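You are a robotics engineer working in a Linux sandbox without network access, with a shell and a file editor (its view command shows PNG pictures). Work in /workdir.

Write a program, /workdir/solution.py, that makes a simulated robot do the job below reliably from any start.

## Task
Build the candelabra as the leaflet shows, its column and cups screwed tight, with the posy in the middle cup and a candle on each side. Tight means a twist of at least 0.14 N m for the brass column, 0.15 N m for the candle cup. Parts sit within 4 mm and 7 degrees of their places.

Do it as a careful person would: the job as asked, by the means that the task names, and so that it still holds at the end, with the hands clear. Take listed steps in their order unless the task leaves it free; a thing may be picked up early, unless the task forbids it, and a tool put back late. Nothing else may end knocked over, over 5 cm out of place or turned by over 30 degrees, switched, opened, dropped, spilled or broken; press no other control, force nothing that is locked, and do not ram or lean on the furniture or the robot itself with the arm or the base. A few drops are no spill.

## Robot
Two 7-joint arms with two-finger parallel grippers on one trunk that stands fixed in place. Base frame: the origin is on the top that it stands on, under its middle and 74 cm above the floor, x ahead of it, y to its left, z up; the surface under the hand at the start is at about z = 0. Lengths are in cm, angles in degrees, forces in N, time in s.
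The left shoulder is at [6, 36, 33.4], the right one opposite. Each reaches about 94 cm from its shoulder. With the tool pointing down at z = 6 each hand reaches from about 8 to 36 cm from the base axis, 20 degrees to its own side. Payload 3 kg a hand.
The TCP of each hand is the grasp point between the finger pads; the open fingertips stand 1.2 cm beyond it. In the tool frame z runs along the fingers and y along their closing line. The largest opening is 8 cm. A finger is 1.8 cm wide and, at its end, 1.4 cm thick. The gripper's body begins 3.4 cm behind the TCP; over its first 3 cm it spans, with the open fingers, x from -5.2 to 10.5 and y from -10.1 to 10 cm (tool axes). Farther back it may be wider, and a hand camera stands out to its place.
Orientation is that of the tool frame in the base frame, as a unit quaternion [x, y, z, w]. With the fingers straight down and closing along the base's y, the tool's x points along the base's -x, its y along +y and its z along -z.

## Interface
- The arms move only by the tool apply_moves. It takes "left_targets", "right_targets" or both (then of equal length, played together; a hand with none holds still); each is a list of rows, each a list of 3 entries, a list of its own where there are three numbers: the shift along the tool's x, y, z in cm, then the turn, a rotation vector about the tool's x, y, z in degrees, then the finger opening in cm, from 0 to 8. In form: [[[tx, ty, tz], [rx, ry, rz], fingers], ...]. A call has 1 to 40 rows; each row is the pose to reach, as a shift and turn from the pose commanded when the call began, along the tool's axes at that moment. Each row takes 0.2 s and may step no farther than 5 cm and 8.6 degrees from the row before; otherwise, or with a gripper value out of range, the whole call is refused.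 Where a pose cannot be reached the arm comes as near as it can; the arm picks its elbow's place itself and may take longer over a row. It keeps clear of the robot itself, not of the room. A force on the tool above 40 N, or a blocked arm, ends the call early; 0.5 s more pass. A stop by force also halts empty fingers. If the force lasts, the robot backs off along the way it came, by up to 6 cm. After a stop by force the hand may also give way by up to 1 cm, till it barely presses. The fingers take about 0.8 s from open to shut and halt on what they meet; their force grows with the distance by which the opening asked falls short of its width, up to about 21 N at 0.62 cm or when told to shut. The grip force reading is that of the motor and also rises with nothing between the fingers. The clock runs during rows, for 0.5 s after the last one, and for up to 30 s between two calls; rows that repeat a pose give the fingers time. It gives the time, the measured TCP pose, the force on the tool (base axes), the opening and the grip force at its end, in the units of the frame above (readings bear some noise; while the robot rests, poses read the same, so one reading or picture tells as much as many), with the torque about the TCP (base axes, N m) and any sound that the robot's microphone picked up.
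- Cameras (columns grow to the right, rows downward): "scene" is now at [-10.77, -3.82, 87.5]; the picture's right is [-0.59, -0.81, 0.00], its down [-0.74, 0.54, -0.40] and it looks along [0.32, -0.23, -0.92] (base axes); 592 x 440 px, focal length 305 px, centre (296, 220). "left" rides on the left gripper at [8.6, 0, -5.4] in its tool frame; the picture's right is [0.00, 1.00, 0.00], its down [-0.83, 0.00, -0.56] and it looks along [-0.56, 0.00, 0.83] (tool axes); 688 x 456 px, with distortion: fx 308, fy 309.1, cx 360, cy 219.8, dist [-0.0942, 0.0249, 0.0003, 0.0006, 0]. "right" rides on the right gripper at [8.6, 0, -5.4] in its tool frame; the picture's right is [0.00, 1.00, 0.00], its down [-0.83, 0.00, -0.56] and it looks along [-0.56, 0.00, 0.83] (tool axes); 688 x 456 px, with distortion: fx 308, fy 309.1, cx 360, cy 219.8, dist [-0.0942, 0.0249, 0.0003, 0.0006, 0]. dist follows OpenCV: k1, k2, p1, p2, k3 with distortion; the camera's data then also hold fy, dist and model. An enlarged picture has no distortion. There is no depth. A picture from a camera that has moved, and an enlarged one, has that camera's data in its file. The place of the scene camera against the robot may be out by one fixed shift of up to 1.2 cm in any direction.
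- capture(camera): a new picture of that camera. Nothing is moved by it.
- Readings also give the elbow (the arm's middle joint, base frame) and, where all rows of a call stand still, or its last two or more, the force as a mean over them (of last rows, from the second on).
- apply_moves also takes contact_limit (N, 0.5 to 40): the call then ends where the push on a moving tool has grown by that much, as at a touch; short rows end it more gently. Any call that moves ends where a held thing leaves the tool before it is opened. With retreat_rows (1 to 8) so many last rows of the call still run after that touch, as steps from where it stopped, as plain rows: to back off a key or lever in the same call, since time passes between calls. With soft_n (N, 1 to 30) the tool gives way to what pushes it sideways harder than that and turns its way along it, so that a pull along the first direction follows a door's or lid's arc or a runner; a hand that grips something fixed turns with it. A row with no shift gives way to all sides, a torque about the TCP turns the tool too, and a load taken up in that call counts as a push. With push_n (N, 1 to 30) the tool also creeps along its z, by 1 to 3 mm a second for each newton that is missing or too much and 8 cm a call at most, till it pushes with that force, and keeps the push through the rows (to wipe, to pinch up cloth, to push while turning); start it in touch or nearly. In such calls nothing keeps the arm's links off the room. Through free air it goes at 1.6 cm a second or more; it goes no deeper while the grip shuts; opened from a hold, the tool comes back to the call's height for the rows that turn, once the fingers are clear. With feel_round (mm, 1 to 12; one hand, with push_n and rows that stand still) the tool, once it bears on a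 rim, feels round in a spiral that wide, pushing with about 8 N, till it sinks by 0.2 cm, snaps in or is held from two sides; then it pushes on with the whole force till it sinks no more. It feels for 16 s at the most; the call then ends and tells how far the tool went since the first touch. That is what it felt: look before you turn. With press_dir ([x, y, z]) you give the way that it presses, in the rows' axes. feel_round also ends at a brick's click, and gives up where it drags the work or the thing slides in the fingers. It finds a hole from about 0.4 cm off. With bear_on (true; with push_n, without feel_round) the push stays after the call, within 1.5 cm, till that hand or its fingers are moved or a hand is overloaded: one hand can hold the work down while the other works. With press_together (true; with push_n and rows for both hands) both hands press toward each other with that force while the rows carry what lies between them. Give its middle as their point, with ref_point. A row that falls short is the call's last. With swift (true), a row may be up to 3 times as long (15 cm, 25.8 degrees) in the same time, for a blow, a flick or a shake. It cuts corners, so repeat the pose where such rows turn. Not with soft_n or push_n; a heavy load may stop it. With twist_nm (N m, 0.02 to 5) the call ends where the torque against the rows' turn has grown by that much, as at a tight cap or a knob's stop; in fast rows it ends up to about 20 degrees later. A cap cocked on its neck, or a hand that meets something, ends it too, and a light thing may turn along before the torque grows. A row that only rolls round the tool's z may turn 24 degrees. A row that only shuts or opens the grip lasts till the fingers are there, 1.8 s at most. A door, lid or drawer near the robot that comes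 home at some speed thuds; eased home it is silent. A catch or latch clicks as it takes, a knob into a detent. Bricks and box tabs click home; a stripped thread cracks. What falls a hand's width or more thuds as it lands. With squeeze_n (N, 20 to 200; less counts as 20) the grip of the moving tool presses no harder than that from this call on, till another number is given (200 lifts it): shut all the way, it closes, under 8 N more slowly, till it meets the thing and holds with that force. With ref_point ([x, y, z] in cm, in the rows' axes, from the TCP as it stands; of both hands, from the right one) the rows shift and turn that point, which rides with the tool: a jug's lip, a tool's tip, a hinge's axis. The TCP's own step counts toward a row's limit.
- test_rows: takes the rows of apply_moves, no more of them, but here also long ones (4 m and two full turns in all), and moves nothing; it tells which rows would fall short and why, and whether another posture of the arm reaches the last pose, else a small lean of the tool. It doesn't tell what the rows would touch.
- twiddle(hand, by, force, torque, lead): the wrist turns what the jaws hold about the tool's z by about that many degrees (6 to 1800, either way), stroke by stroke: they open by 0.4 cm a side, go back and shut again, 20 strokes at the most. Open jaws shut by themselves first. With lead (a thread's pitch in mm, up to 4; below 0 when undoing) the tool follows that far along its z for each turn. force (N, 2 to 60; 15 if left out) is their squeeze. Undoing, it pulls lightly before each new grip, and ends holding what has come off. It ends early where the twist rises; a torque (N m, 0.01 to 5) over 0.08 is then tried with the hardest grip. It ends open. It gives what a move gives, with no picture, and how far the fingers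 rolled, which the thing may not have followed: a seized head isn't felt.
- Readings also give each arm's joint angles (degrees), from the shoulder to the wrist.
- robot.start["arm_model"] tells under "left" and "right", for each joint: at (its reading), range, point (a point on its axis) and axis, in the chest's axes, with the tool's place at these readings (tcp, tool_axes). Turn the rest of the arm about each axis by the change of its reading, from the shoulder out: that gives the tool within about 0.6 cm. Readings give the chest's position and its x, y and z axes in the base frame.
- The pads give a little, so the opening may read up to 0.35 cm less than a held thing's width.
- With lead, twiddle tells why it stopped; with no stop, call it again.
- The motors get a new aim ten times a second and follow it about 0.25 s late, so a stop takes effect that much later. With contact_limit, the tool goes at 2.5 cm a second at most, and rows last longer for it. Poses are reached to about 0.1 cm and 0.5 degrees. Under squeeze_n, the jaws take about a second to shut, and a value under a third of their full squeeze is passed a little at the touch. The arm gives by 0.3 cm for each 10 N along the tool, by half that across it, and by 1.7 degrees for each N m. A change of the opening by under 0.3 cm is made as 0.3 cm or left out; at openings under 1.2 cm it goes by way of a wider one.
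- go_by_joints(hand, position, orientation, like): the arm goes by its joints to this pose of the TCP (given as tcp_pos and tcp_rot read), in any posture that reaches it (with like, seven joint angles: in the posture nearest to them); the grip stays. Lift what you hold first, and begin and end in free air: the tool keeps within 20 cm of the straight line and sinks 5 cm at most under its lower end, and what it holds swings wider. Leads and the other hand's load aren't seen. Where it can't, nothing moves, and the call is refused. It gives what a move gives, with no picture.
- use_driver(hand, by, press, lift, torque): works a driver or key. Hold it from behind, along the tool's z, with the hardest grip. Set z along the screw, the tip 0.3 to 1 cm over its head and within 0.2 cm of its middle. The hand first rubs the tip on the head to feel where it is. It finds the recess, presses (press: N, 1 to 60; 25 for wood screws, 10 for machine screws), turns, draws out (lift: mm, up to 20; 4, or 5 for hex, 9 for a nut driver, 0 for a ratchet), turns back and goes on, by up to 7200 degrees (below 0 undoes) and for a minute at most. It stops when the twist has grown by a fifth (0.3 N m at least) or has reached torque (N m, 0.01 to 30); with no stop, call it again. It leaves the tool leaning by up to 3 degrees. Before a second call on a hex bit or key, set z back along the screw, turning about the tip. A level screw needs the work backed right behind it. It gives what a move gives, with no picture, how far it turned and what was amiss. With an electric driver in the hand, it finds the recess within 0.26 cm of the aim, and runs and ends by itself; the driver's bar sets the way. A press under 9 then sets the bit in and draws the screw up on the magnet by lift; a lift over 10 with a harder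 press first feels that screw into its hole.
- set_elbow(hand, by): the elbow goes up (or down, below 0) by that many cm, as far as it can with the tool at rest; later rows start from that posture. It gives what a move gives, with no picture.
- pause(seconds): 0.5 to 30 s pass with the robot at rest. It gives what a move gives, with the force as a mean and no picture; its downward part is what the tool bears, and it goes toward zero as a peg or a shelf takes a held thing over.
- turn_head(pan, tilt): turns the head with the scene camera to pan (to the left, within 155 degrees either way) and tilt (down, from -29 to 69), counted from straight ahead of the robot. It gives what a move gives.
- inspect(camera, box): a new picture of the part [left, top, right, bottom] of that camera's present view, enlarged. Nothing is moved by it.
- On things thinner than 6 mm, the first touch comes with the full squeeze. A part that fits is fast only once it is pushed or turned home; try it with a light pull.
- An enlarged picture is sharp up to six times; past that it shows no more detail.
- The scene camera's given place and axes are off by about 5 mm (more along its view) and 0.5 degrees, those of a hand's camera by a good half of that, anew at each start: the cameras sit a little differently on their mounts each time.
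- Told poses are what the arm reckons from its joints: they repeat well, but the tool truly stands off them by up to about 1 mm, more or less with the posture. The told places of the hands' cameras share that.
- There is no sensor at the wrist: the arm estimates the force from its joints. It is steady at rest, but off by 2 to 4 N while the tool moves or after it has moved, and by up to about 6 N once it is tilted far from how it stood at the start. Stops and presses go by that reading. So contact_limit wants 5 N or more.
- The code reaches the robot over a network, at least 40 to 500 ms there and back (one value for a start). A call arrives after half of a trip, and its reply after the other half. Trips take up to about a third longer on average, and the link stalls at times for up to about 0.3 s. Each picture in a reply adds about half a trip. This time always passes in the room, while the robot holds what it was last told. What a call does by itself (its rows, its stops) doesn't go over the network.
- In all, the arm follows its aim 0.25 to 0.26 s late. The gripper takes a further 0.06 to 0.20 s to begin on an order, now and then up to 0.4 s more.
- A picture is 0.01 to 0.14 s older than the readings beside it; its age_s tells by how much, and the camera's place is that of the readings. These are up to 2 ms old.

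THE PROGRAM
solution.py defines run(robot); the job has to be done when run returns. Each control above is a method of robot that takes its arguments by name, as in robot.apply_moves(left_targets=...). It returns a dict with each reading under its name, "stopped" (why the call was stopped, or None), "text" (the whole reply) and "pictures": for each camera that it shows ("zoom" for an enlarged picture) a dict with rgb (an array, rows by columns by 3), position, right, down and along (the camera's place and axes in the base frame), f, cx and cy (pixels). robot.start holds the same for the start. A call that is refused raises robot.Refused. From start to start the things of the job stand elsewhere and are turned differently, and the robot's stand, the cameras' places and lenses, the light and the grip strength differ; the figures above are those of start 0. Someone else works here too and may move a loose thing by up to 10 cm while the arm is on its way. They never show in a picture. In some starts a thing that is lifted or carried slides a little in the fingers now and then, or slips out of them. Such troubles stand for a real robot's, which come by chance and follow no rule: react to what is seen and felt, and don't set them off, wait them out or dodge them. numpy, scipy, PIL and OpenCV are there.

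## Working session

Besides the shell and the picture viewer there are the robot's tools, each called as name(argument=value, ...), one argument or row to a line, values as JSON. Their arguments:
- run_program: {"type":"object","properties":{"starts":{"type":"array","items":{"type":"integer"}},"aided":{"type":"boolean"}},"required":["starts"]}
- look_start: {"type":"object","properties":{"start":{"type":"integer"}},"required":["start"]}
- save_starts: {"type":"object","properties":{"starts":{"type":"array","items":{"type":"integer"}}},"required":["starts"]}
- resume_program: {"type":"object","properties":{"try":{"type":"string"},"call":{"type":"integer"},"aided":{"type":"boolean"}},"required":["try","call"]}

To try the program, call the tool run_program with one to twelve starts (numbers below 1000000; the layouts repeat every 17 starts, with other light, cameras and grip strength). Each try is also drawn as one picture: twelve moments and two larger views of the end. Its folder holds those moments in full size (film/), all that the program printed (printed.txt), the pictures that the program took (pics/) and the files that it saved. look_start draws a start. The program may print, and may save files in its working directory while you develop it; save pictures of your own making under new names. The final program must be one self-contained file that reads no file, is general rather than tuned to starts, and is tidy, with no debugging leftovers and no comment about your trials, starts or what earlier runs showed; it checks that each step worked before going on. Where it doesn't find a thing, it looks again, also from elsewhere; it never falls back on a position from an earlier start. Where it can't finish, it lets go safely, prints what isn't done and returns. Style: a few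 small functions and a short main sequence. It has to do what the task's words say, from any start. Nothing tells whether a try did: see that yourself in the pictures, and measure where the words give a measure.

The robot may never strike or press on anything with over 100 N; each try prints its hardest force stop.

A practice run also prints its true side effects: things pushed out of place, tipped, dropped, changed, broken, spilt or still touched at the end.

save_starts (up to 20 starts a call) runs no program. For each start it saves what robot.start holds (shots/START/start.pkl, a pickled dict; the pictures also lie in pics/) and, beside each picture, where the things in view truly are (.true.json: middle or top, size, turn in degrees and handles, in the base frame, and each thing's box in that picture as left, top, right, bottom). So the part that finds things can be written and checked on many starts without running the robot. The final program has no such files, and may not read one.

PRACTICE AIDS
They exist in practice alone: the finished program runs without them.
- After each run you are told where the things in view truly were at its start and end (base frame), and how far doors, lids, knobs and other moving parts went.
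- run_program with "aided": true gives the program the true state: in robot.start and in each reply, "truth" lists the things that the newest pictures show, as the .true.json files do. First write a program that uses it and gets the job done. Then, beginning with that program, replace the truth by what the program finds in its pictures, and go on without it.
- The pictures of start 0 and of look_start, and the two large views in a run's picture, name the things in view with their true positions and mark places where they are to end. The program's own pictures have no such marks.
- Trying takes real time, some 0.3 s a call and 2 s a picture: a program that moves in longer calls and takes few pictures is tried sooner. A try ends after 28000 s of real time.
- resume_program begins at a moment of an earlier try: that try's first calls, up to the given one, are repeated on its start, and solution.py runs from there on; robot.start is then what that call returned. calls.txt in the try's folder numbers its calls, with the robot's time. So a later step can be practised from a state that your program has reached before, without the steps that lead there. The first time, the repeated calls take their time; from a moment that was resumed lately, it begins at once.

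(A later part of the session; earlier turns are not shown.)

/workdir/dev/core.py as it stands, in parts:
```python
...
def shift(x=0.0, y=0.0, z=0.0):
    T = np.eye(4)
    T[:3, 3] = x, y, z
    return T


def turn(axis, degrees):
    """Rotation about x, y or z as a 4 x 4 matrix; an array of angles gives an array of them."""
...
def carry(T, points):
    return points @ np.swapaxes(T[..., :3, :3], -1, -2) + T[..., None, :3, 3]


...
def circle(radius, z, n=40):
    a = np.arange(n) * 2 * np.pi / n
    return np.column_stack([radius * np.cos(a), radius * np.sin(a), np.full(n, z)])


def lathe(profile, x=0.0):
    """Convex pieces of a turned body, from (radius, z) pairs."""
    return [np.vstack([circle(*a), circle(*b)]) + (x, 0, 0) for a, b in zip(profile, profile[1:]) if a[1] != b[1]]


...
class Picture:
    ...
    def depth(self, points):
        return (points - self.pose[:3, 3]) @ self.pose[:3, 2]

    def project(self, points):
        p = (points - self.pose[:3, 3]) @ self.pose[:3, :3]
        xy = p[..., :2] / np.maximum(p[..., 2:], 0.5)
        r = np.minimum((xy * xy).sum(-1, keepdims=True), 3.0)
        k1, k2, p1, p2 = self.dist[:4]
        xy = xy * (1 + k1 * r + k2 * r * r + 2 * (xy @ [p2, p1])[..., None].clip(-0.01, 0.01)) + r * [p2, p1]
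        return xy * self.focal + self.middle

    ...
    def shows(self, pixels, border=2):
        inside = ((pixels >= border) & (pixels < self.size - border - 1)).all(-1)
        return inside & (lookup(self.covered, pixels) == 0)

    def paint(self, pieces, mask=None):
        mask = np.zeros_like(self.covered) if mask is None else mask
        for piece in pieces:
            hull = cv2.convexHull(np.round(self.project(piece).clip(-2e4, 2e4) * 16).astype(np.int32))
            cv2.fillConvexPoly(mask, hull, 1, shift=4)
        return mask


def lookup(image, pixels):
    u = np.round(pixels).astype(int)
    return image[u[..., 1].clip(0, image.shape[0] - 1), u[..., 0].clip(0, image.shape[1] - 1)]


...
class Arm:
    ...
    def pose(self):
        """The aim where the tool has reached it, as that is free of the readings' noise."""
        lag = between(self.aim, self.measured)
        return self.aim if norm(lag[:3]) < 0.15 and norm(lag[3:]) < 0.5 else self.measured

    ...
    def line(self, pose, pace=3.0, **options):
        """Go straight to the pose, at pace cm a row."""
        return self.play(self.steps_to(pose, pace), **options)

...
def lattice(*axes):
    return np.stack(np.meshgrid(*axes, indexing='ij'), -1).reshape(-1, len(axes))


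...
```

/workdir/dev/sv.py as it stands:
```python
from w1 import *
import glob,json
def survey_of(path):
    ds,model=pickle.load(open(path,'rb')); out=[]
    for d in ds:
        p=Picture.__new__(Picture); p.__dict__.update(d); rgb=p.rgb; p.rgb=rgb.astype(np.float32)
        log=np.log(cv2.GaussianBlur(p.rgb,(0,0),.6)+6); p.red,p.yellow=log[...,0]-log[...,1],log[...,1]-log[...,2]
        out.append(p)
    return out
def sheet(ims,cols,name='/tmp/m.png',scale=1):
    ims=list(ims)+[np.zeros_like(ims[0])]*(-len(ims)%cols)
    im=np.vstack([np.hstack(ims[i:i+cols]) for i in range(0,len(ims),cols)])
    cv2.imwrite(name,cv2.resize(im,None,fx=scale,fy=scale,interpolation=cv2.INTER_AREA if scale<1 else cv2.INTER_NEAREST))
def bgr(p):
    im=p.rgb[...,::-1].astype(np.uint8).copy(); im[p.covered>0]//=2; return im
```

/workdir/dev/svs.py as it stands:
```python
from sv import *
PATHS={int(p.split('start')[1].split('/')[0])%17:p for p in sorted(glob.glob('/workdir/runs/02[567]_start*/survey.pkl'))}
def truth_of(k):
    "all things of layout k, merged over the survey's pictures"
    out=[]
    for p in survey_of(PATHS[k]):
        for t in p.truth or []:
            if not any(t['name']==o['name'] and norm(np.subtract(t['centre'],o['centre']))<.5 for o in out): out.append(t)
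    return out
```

View /tmp/m.png

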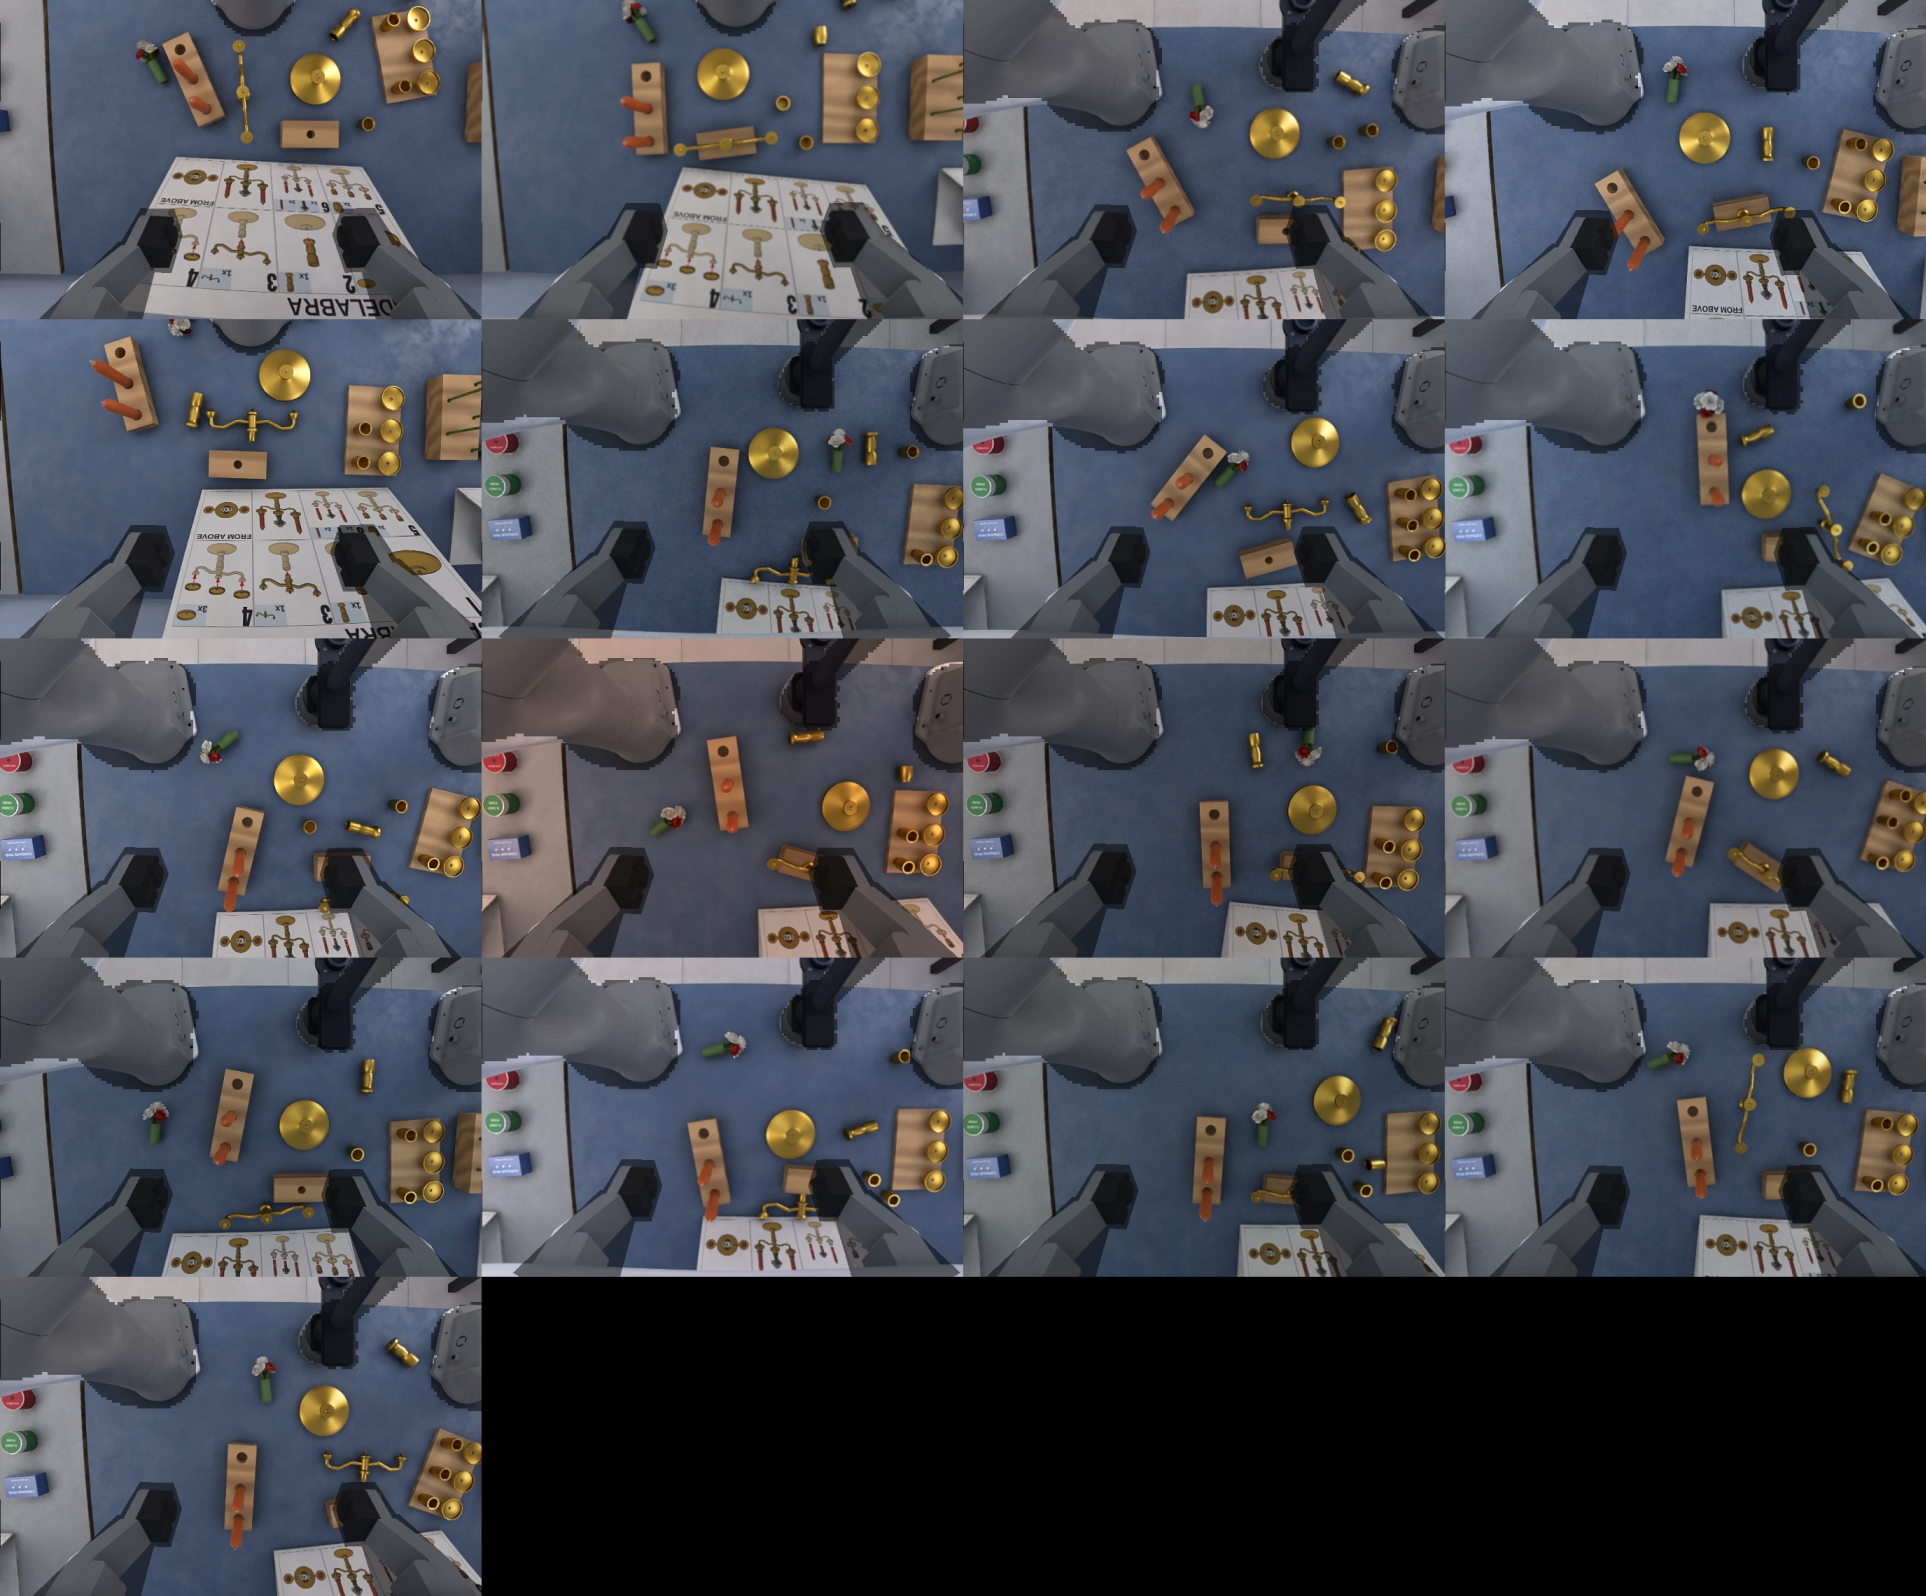

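```bash
cd /workdir && cat > /tmp/c.py <<'E'
from svs import *
for k in range(17):
    ps=survey_of(PATHS[k]); T=truth_of(k); g=lambda n:[t for t in T if n in t['name']][0]
    def col(pts,pp):
        v=[]
        for p in pp:
            u=p.project(np.array(pts,float)); ok=p.shows(u)
            v+=list(np.column_stack([lookup(p.red,u),lookup(p.yellow,u),lookup(p.rgb.mean(2),u)])[ok])
        return np.median(v,0) if v else np.full(3,np.nan)
    F=np.array(g('foot')['centre']) if 'marble' not in g('foot')['name'] else np.array(g('candelabra foot')['centre'])
    H=g('branch holder'); 
    out=[]
    for pp in (ps[:4],ps[4:]):
        tab=col(lattice(np.arange(5,40,2.),np.arange(-40,25,2.),[0]),pp)
        br=col(circle(3.5,-.3)+F,pp); L=g('candelabra leaflet')['centre']
        wh=col(lattice(np.arange(-5,-2,.5),np.arange(-15,15,1.),[-7])+L,pp)
        B=g('candle holder'); wo=col(carry(shift(*B['centre'])@turn('z',B['yaw']),lattice([-1.8,1.8],np.arange(-1,1,.5),[1.5])),pp)
        out.append(f"tab{tab} br{br[:2]-tab[:2]} wh{wh[:2]-tab[:2]} wo{wo[:2]-tab[:2]}")
    print(k,*out)
print(g('candle holder'),g('branch holder'),g('parts board'),g('candelabra leaflet'),sep='\n')
E
./py /tmp/c.py; ./py -c "
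from svs import *
ps=survey_of(PATHS[9]); 
sheet([bgr(p) for p in ps],3,scale=.8)"
```

```text
0 tab[-0.14 -0.21 82.  ] br[0.36 1.05] wh[0.15 0.21] wo[0.39 0.51] tab[-0.12 -0.21 84.  ] br[0.36 1.05] wh[0.15 0.21] wo[0.39 0.53]
1 tab[-0.15 -0.24 87.  ] br[0.37 1.02] wh[0.16 0.22] wo[nan nan] tab[-0.13 -0.2  86.  ] br[0.35 1.04] wh[0.15 0.21] wo[0.4  0.54]
2 tab[-0.11 -0.18 91.  ] br[0.35 1.05] wh[0.15 0.21] wo[0.39 0.54] tab[-0.14 -0.22 85.33] br[0.36 1.04] wh[0.16 0.21] wo[0.4  0.53]
3 tab[-0.2  -0.27 78.67] br[0.37 1.05] wh[0.17 0.22] wo[0.41 0.54] tab[-0.17 -0.25 87.33] br[0.36 1.04] wh[0.16 0.21] wo[0.4  0.53]
4 tab[-0.15 -0.23 81.67] br[0.37 1.04] wh[0.15 0.21] wo[nan nan] tab[-0.13 -0.21 90.67] br[0.35 1.04] wh[0.15 0.2 ] wo[0.39 0.53]
5 tab[-0.19 -0.25 97.33] br[0.36 1.05] wh[0.17 0.22] wo[0.4  0.54] tab[-0.17 -0.23 72.67] br[0.37 1.05] wh[0.17 0.21] wo[0.4  0.53]
6 tab[-0.17 -0.25 83.67] br[0.37 1.06] wh[0.17 0.22] wo[0.41 0.53] tab[-0.17 -0.25 77.67] br[0.36 1.03] wh[0.17 0.22] wo[0.4  0.52]
7 tab[-0.19 -0.24 98.  ] br[0.37 1.04] wh[0.17 0.22] wo[0.4  0.52] tab[-0.2  -0.26 78.67] br[0.37 1.05] wh[0.17 0.22] wo[0.41 0.54]
8 tab[-0.15 -0.21 91.67] br[0.36 1.04] wh[0.16 0.21] wo[0.41 0.54] tab[-0.14 -0.22 93.  ] br[0.36 1.04] wh[0.16 0.21] wo[0.4  0.54]
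9 tab[-0.12 -0.17 82.67] br[0.36 1.06] wh[0.16 0.21] wo[0.4  0.55] tab[ 0.   -0.14 70.67] br[0.36 1.05] wh[0.15 0.21] wo[0.4  0.53]
10 tab[-0.18 -0.23 81.33] br[0.37 1.06] wh[0.17 0.22] wo[0.42 0.55] tab[-0.14 -0.21 72.  ] br[0.36 1.05] wh[0.17 0.21] wo[0.42 0.55]
11 tab[-0.11 -0.19 79.  ] br[0.37 1.07] wh[0.16 0.22] wo[0.42 0.55] tab[-0.15 -0.23 79.67] br[0.36 1.04] wh[0.16 0.21] wo[0.41 0.54]
12 tab[-0.12 -0.22 90.33] br[0.36 1.04] wh[0.16 0.22] wo[0.42 0.54] tab[-0.18 -0.24 77.33] br[0.36 1.04] wh[0.16 0.21] wo[0.4  0.52]
13 tab[ -0.18  -0.24 126.67] br[0.36 1.02] wh[0.18 0.24] wo[0.4  0.54] tab[-0.14 -0.25 83.33] br[0.36 1.04] wh[0.16 0.21] wo[0.41 0.53]
14 tab[-0.15 -0.22 77.33] br[0.37 1.07] wh[0.17 0.22] wo[0.42 0.55] tab[-0.18 -0.21 69.67] br[0.36 1.03] wh[0.16 0.21] wo[0.42 0.55]
15 tab[-0.15 -0.22 87.67] br[0.37 1.06] wh[0.16 0.21] wo[0.4  0.53] tab[-0.17 -0.23 74.  ] br[0.37 1.04] wh[0.17 0.21] wo[0.41 0.54]
16 tab[-0.14 -0.23 89.83] br[0.36 1.05] wh[0.16 0.22] wo[0.41 0.56] tab[-0.15 -0.23 84.67] br[0.36 1.03] wh[0.17 0.22] wo[0.41 0.54]
{'name': 'candle holder block', 'centre': [32.0, -17.6, 1.5], 'size': [6.0, 19.0, 3.0], 'yaw': -93.0, 'tilt': 0, 'foot_top_z': [0.0, 3.0]}
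{'name': 'branch holder', 'centre': [37.3, 8.4, 1.5], 'size': [12.0, 5.6, 3.0], 'yaw': -77.0, 'tilt': 0, 'foot_top_z': [0.0, 3.0]}
{'name': 'parts board', 'centre': [30.3, 31.5, 0.8], 'size': [12.4, 19.6, 1.6], 'yaw': -109.0, 'tilt': 0, 'foot_top_z': [0.0, 1.6]}
{'name': 'candelabra leaflet', 'centre': [55.8, 11.9, 13.3], 'size': [42.0, 19.3, 26.5], 'yaw': -85.0, 'tilt': 0, 'foot_top_z': [0.0, 26.5]}
```

View /tmp/m.png

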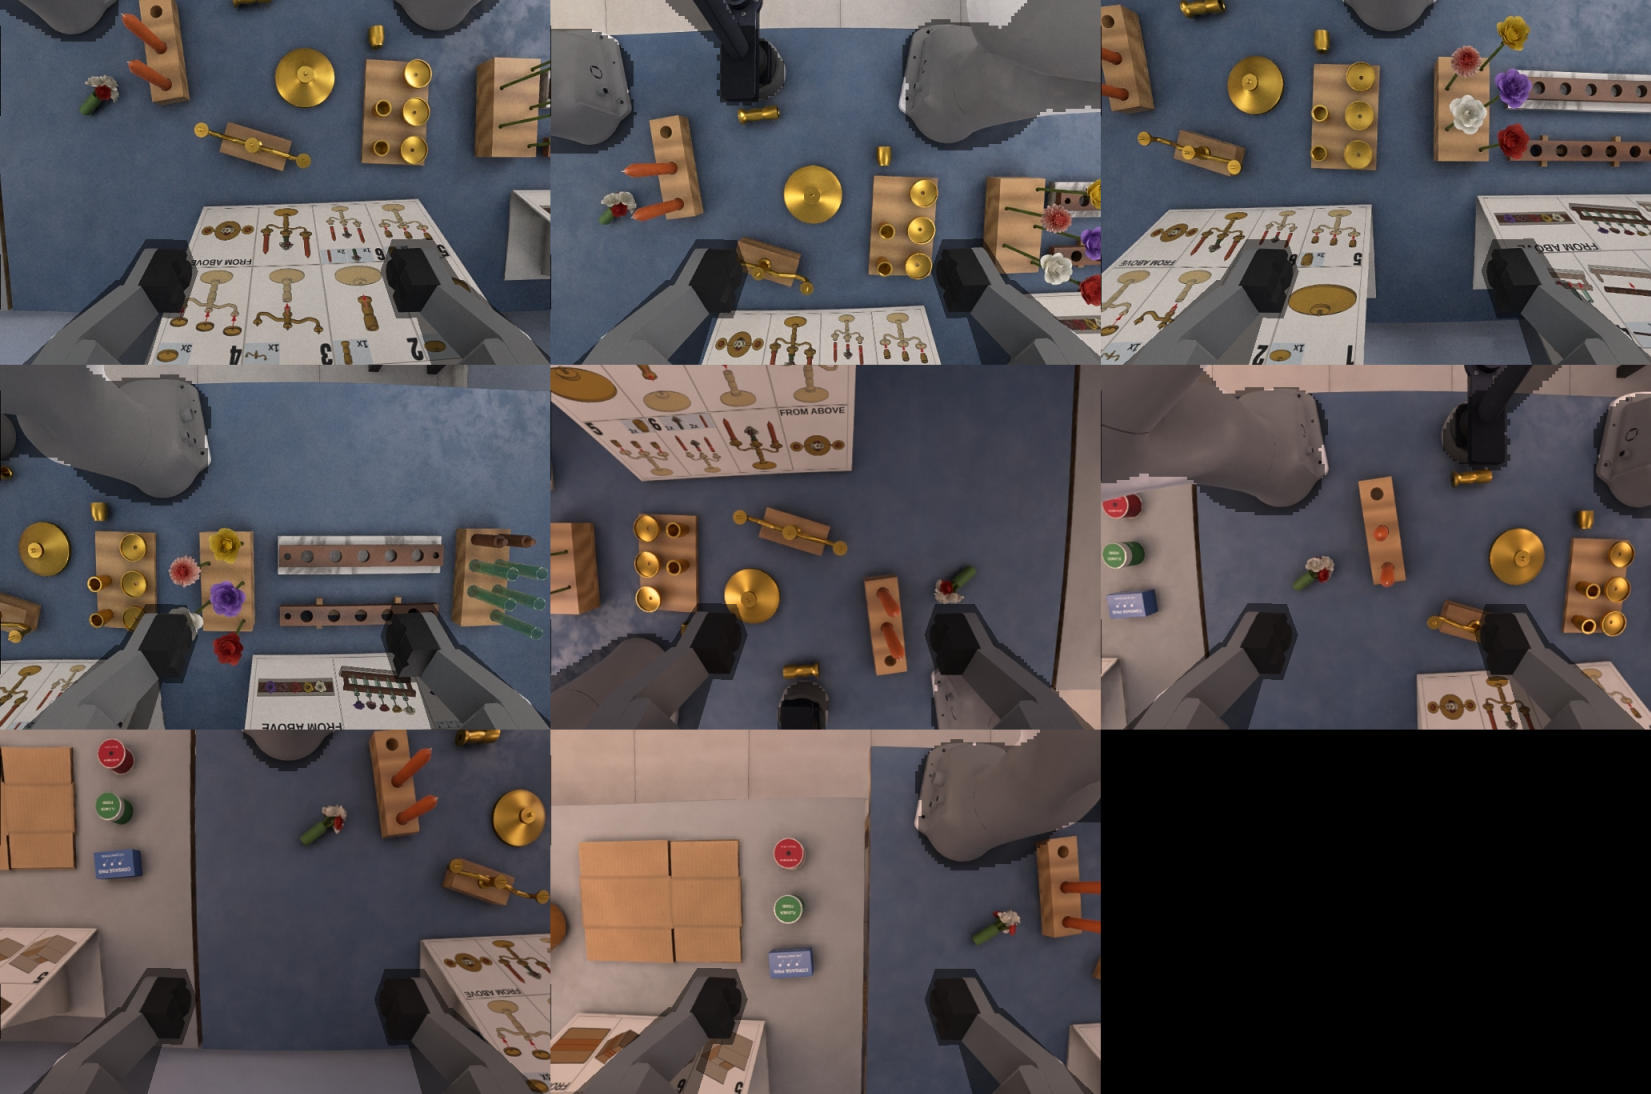

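```bash
cd /workdir && cat > /tmp/c.py <<'E'
from svs import *
ims=[]
for k in range(17):
    ps=survey_of(PATHS[k])
    out=[]
    for p in (ps[0],ps[5]):
        T=p.pose@inv(MOUNT)
        pts=carry(T,np.array([(0.9,s*y,z) for s in(-1,1) for y,z in zip(np.linspace(5.25,5.9,20),np.linspace(-.8,-3,20))]))
        u=p.project(pts); f=np.array([np.median(lookup(p.red,u)),np.median(lookup(p.yellow,u)),np.median(lookup(p.rgb.mean(2),u))])
        u=p.project(lattice(np.arange(5,40,2.),np.arange(-40,25,2.),[0])); u=u[p.shows(u)]
        t=np.array([np.median(lookup(p.red,u)),np.median(lookup(p.yellow,u))])
        out+=[f,t-f[:2]]
    print(k,*out, [ (t['centre'],t['tilt']) for t in truth_of(k) if 'posy' in t['name']])
E
./py /tmp/c.py
```

```text
0 [ -0.04  -0.06 183.67] [-0.11 -0.16] [ -0.01  -0.05 193.67] [-0.11 -0.16] [([20.6, -57.8, 1.9], 79)]
1 [ -0.04  -0.07 187.83] [-0.12 -0.17] [ -0.01  -0.04 154.17] [-0.12 -0.18] [([12.5, -56.6, 1.9], 78)]
2 [  0.01  -0.01 196.33] [-0.12 -0.17] [ -0.03  -0.07 176.17] [-0.11 -0.15] [([9.2, -17.9, 1.9], 78)]
3 [ -0.07  -0.09 179.83] [-0.13 -0.18] [ -0.05  -0.08 185.  ] [-0.12 -0.17] [([3.7, -19.7, 1.9], 78)]
4 [ -0.03  -0.06 160.83] [-0.12 -0.17] [ -0.01  -0.05 160.  ] [-0.13 -0.17] [([7.2, -50.0, 1.9], 78)]
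5 [ -0.06  -0.07 213.  ] [-0.13 -0.17] [ -0.05  -0.08 157.83] [-0.12 -0.16] [([14.8, 8.0, 1.9], 78)]
6 [ -0.04  -0.06 204.33] [-0.13 -0.18] [ -0.05  -0.08 163.5 ] [-0.12 -0.17] [([18.2, -11.9, 1.9], 78)]
7 [ -0.07  -0.07 201.67] [-0.13 -0.17] [ -0.09  -0.09 173.  ] [-0.12 -0.17] [([5.8, -12.8, 4.7], 0)]
8 [ -0.03  -0.04 185.  ] [-0.12 -0.17] [ -0.04  -0.07 185.67] [-0.11 -0.16] [([9.8, -21.3, 1.9], 79)]
9 [  0.    -0.01 153.5 ] [-0.12 -0.16] [  0.11   0.01 166.33] [-0.1  -0.15] [([26.0, -29.6, 1.9], 78)]
10 [ -0.06  -0.06 155.  ] [-0.12 -0.16] [ -0.03  -0.06 146.5 ] [-0.11 -0.15] [([9.2, 4.9, 1.9], 78)]
11 [  0.02  -0.01 180.17] [-0.13 -0.18] [ -0.04  -0.06 161.33] [-0.11 -0.17] [([12.0, -16.5, 1.9], 79)]
12 [ -0.    -0.04 193.33] [-0.12 -0.18] [ -0.06  -0.07 170.17] [-0.12 -0.17] [([21.4, -36.0, 1.9], 78)]
13 [ -0.05  -0.04 242.33] [-0.13 -0.2 ] [ -0.03  -0.09 175.17] [-0.11 -0.16] [([6.0, -17.1, 1.9], 78)]
14 [ -0.03  -0.06 186.5 ] [-0.12 -0.17] [ -0.06  -0.06 147.83] [-0.11 -0.15] [([22.2, -4.5, 1.9], 78)]
15 [ -0.04  -0.05 204.  ] [-0.12 -0.17] [ -0.06  -0.07 158.83] [-0.12 -0.16] [([8.0, -21.2, 1.9], 78)]
16 [ -0.01  -0.05 221.5 ] [-0.12 -0.18] [ -0.03  -0.06 166.33] [-0.12 -0.17] [([8.8, -12.4, 1.9], 78)]
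```

```bash
cd /workdir && cat >> dev/svs.py <<'E'
def balanced(k):
    ps=survey_of(PATHS[k]) if k in PATHS else survey_of(k)
    for p in ps:
        T=p.pose@inv(MOUNT)
        u=p.project(carry(T,np.array([(0.9,s*y,z) for s in(-1,1) for y,z in zip(np.linspace(5.25,5.9,20),np.linspace(-.8,-3,20))])))
        p.red=p.red-np.median(lookup(p.red,u)); p.yellow=p.yellow-np.median(lookup(p.yellow,u))
    return ps
NAMES={'candelabra foot':FOOT,'candelabra branch':BRANCH,'drip dish':DISH,'short dinner candle':CANDLE,'taped posy':POSY,'brass column':COLUMN,'candle cup':CUP}
E
cat > /tmp/c.py <<'E'
from svs import *
H={}
def add(n,p,mask):
    m=(cv2.erode(mask,np.ones((3,3)))>0)&(p.covered==0)
    H[n]=H.get(n,0)+np.histogram2d(p.yellow[m],p.red[m],bins=[220,160],range=[[-.6,1.6],[-.5,1.1]])[0]
for k in range(17):
    ps=balanced(k); T=truth_of(k)
    for p in ps:
        H['all']=H.get('all',0)+np.histogram2d(p.yellow[p.covered==0],p.red[p.covered==0],bins=[220,160],range=[[-.6,1.6],[-.5,1.1]])[0]
        for t in T:
            s=NAMES.get(t['name'])
            if s and t['tilt']<5:
                P=shift(*t['centre'])@turn('z',t['yaw'])@shift(z=-s.height/2)
                pcs=s.pieces if s is not CANDLE else lathe([(1,3),(1,11)])
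                if p.depth(P[:3,3])>10: add(s.name,p,p.paint([carry(P,x) for x in pcs]))
            if 'candle holder' in t['name']:
                P=shift(*t['centre'])@turn('z',t['yaw']); add('wood',p,p.paint([carry(P,lattice([-3,3],[-9.5,9.5],[-1.5,1.5]))]))
ims=[]
for n,h in H.items():
    im=cv2.applyColorMap((np.log1p(h)/np.log1p(h.max())*255).astype(np.uint8),cv2.COLORMAP_JET); im=cv2.resize(im,None,fx=2.5,fy=2.5,interpolation=0)[::-1].copy()
    for v in np.arange(-.4,1.6,.2):
        y=int(550-(v+.6)*250); cv2.line(im,(0,y),(400,y),(128,128,128),1); cv2.putText(im,'%.1f'%v,(0,y),0,.4,(255,255,255))
        x=int((v+.5)*250); cv2.line(im,(x,0),(x,550),(128,128,128),1); cv2.putText(im,'%.1f'%v,(x,545),0,.4,(255,255,255))
    cv2.putText(im,n,(200,20),0,.7,(255,255,255),2); ims.append(im)
sheet(ims,4)
E
./py /tmp/c.py
```

```text
(no output)
```

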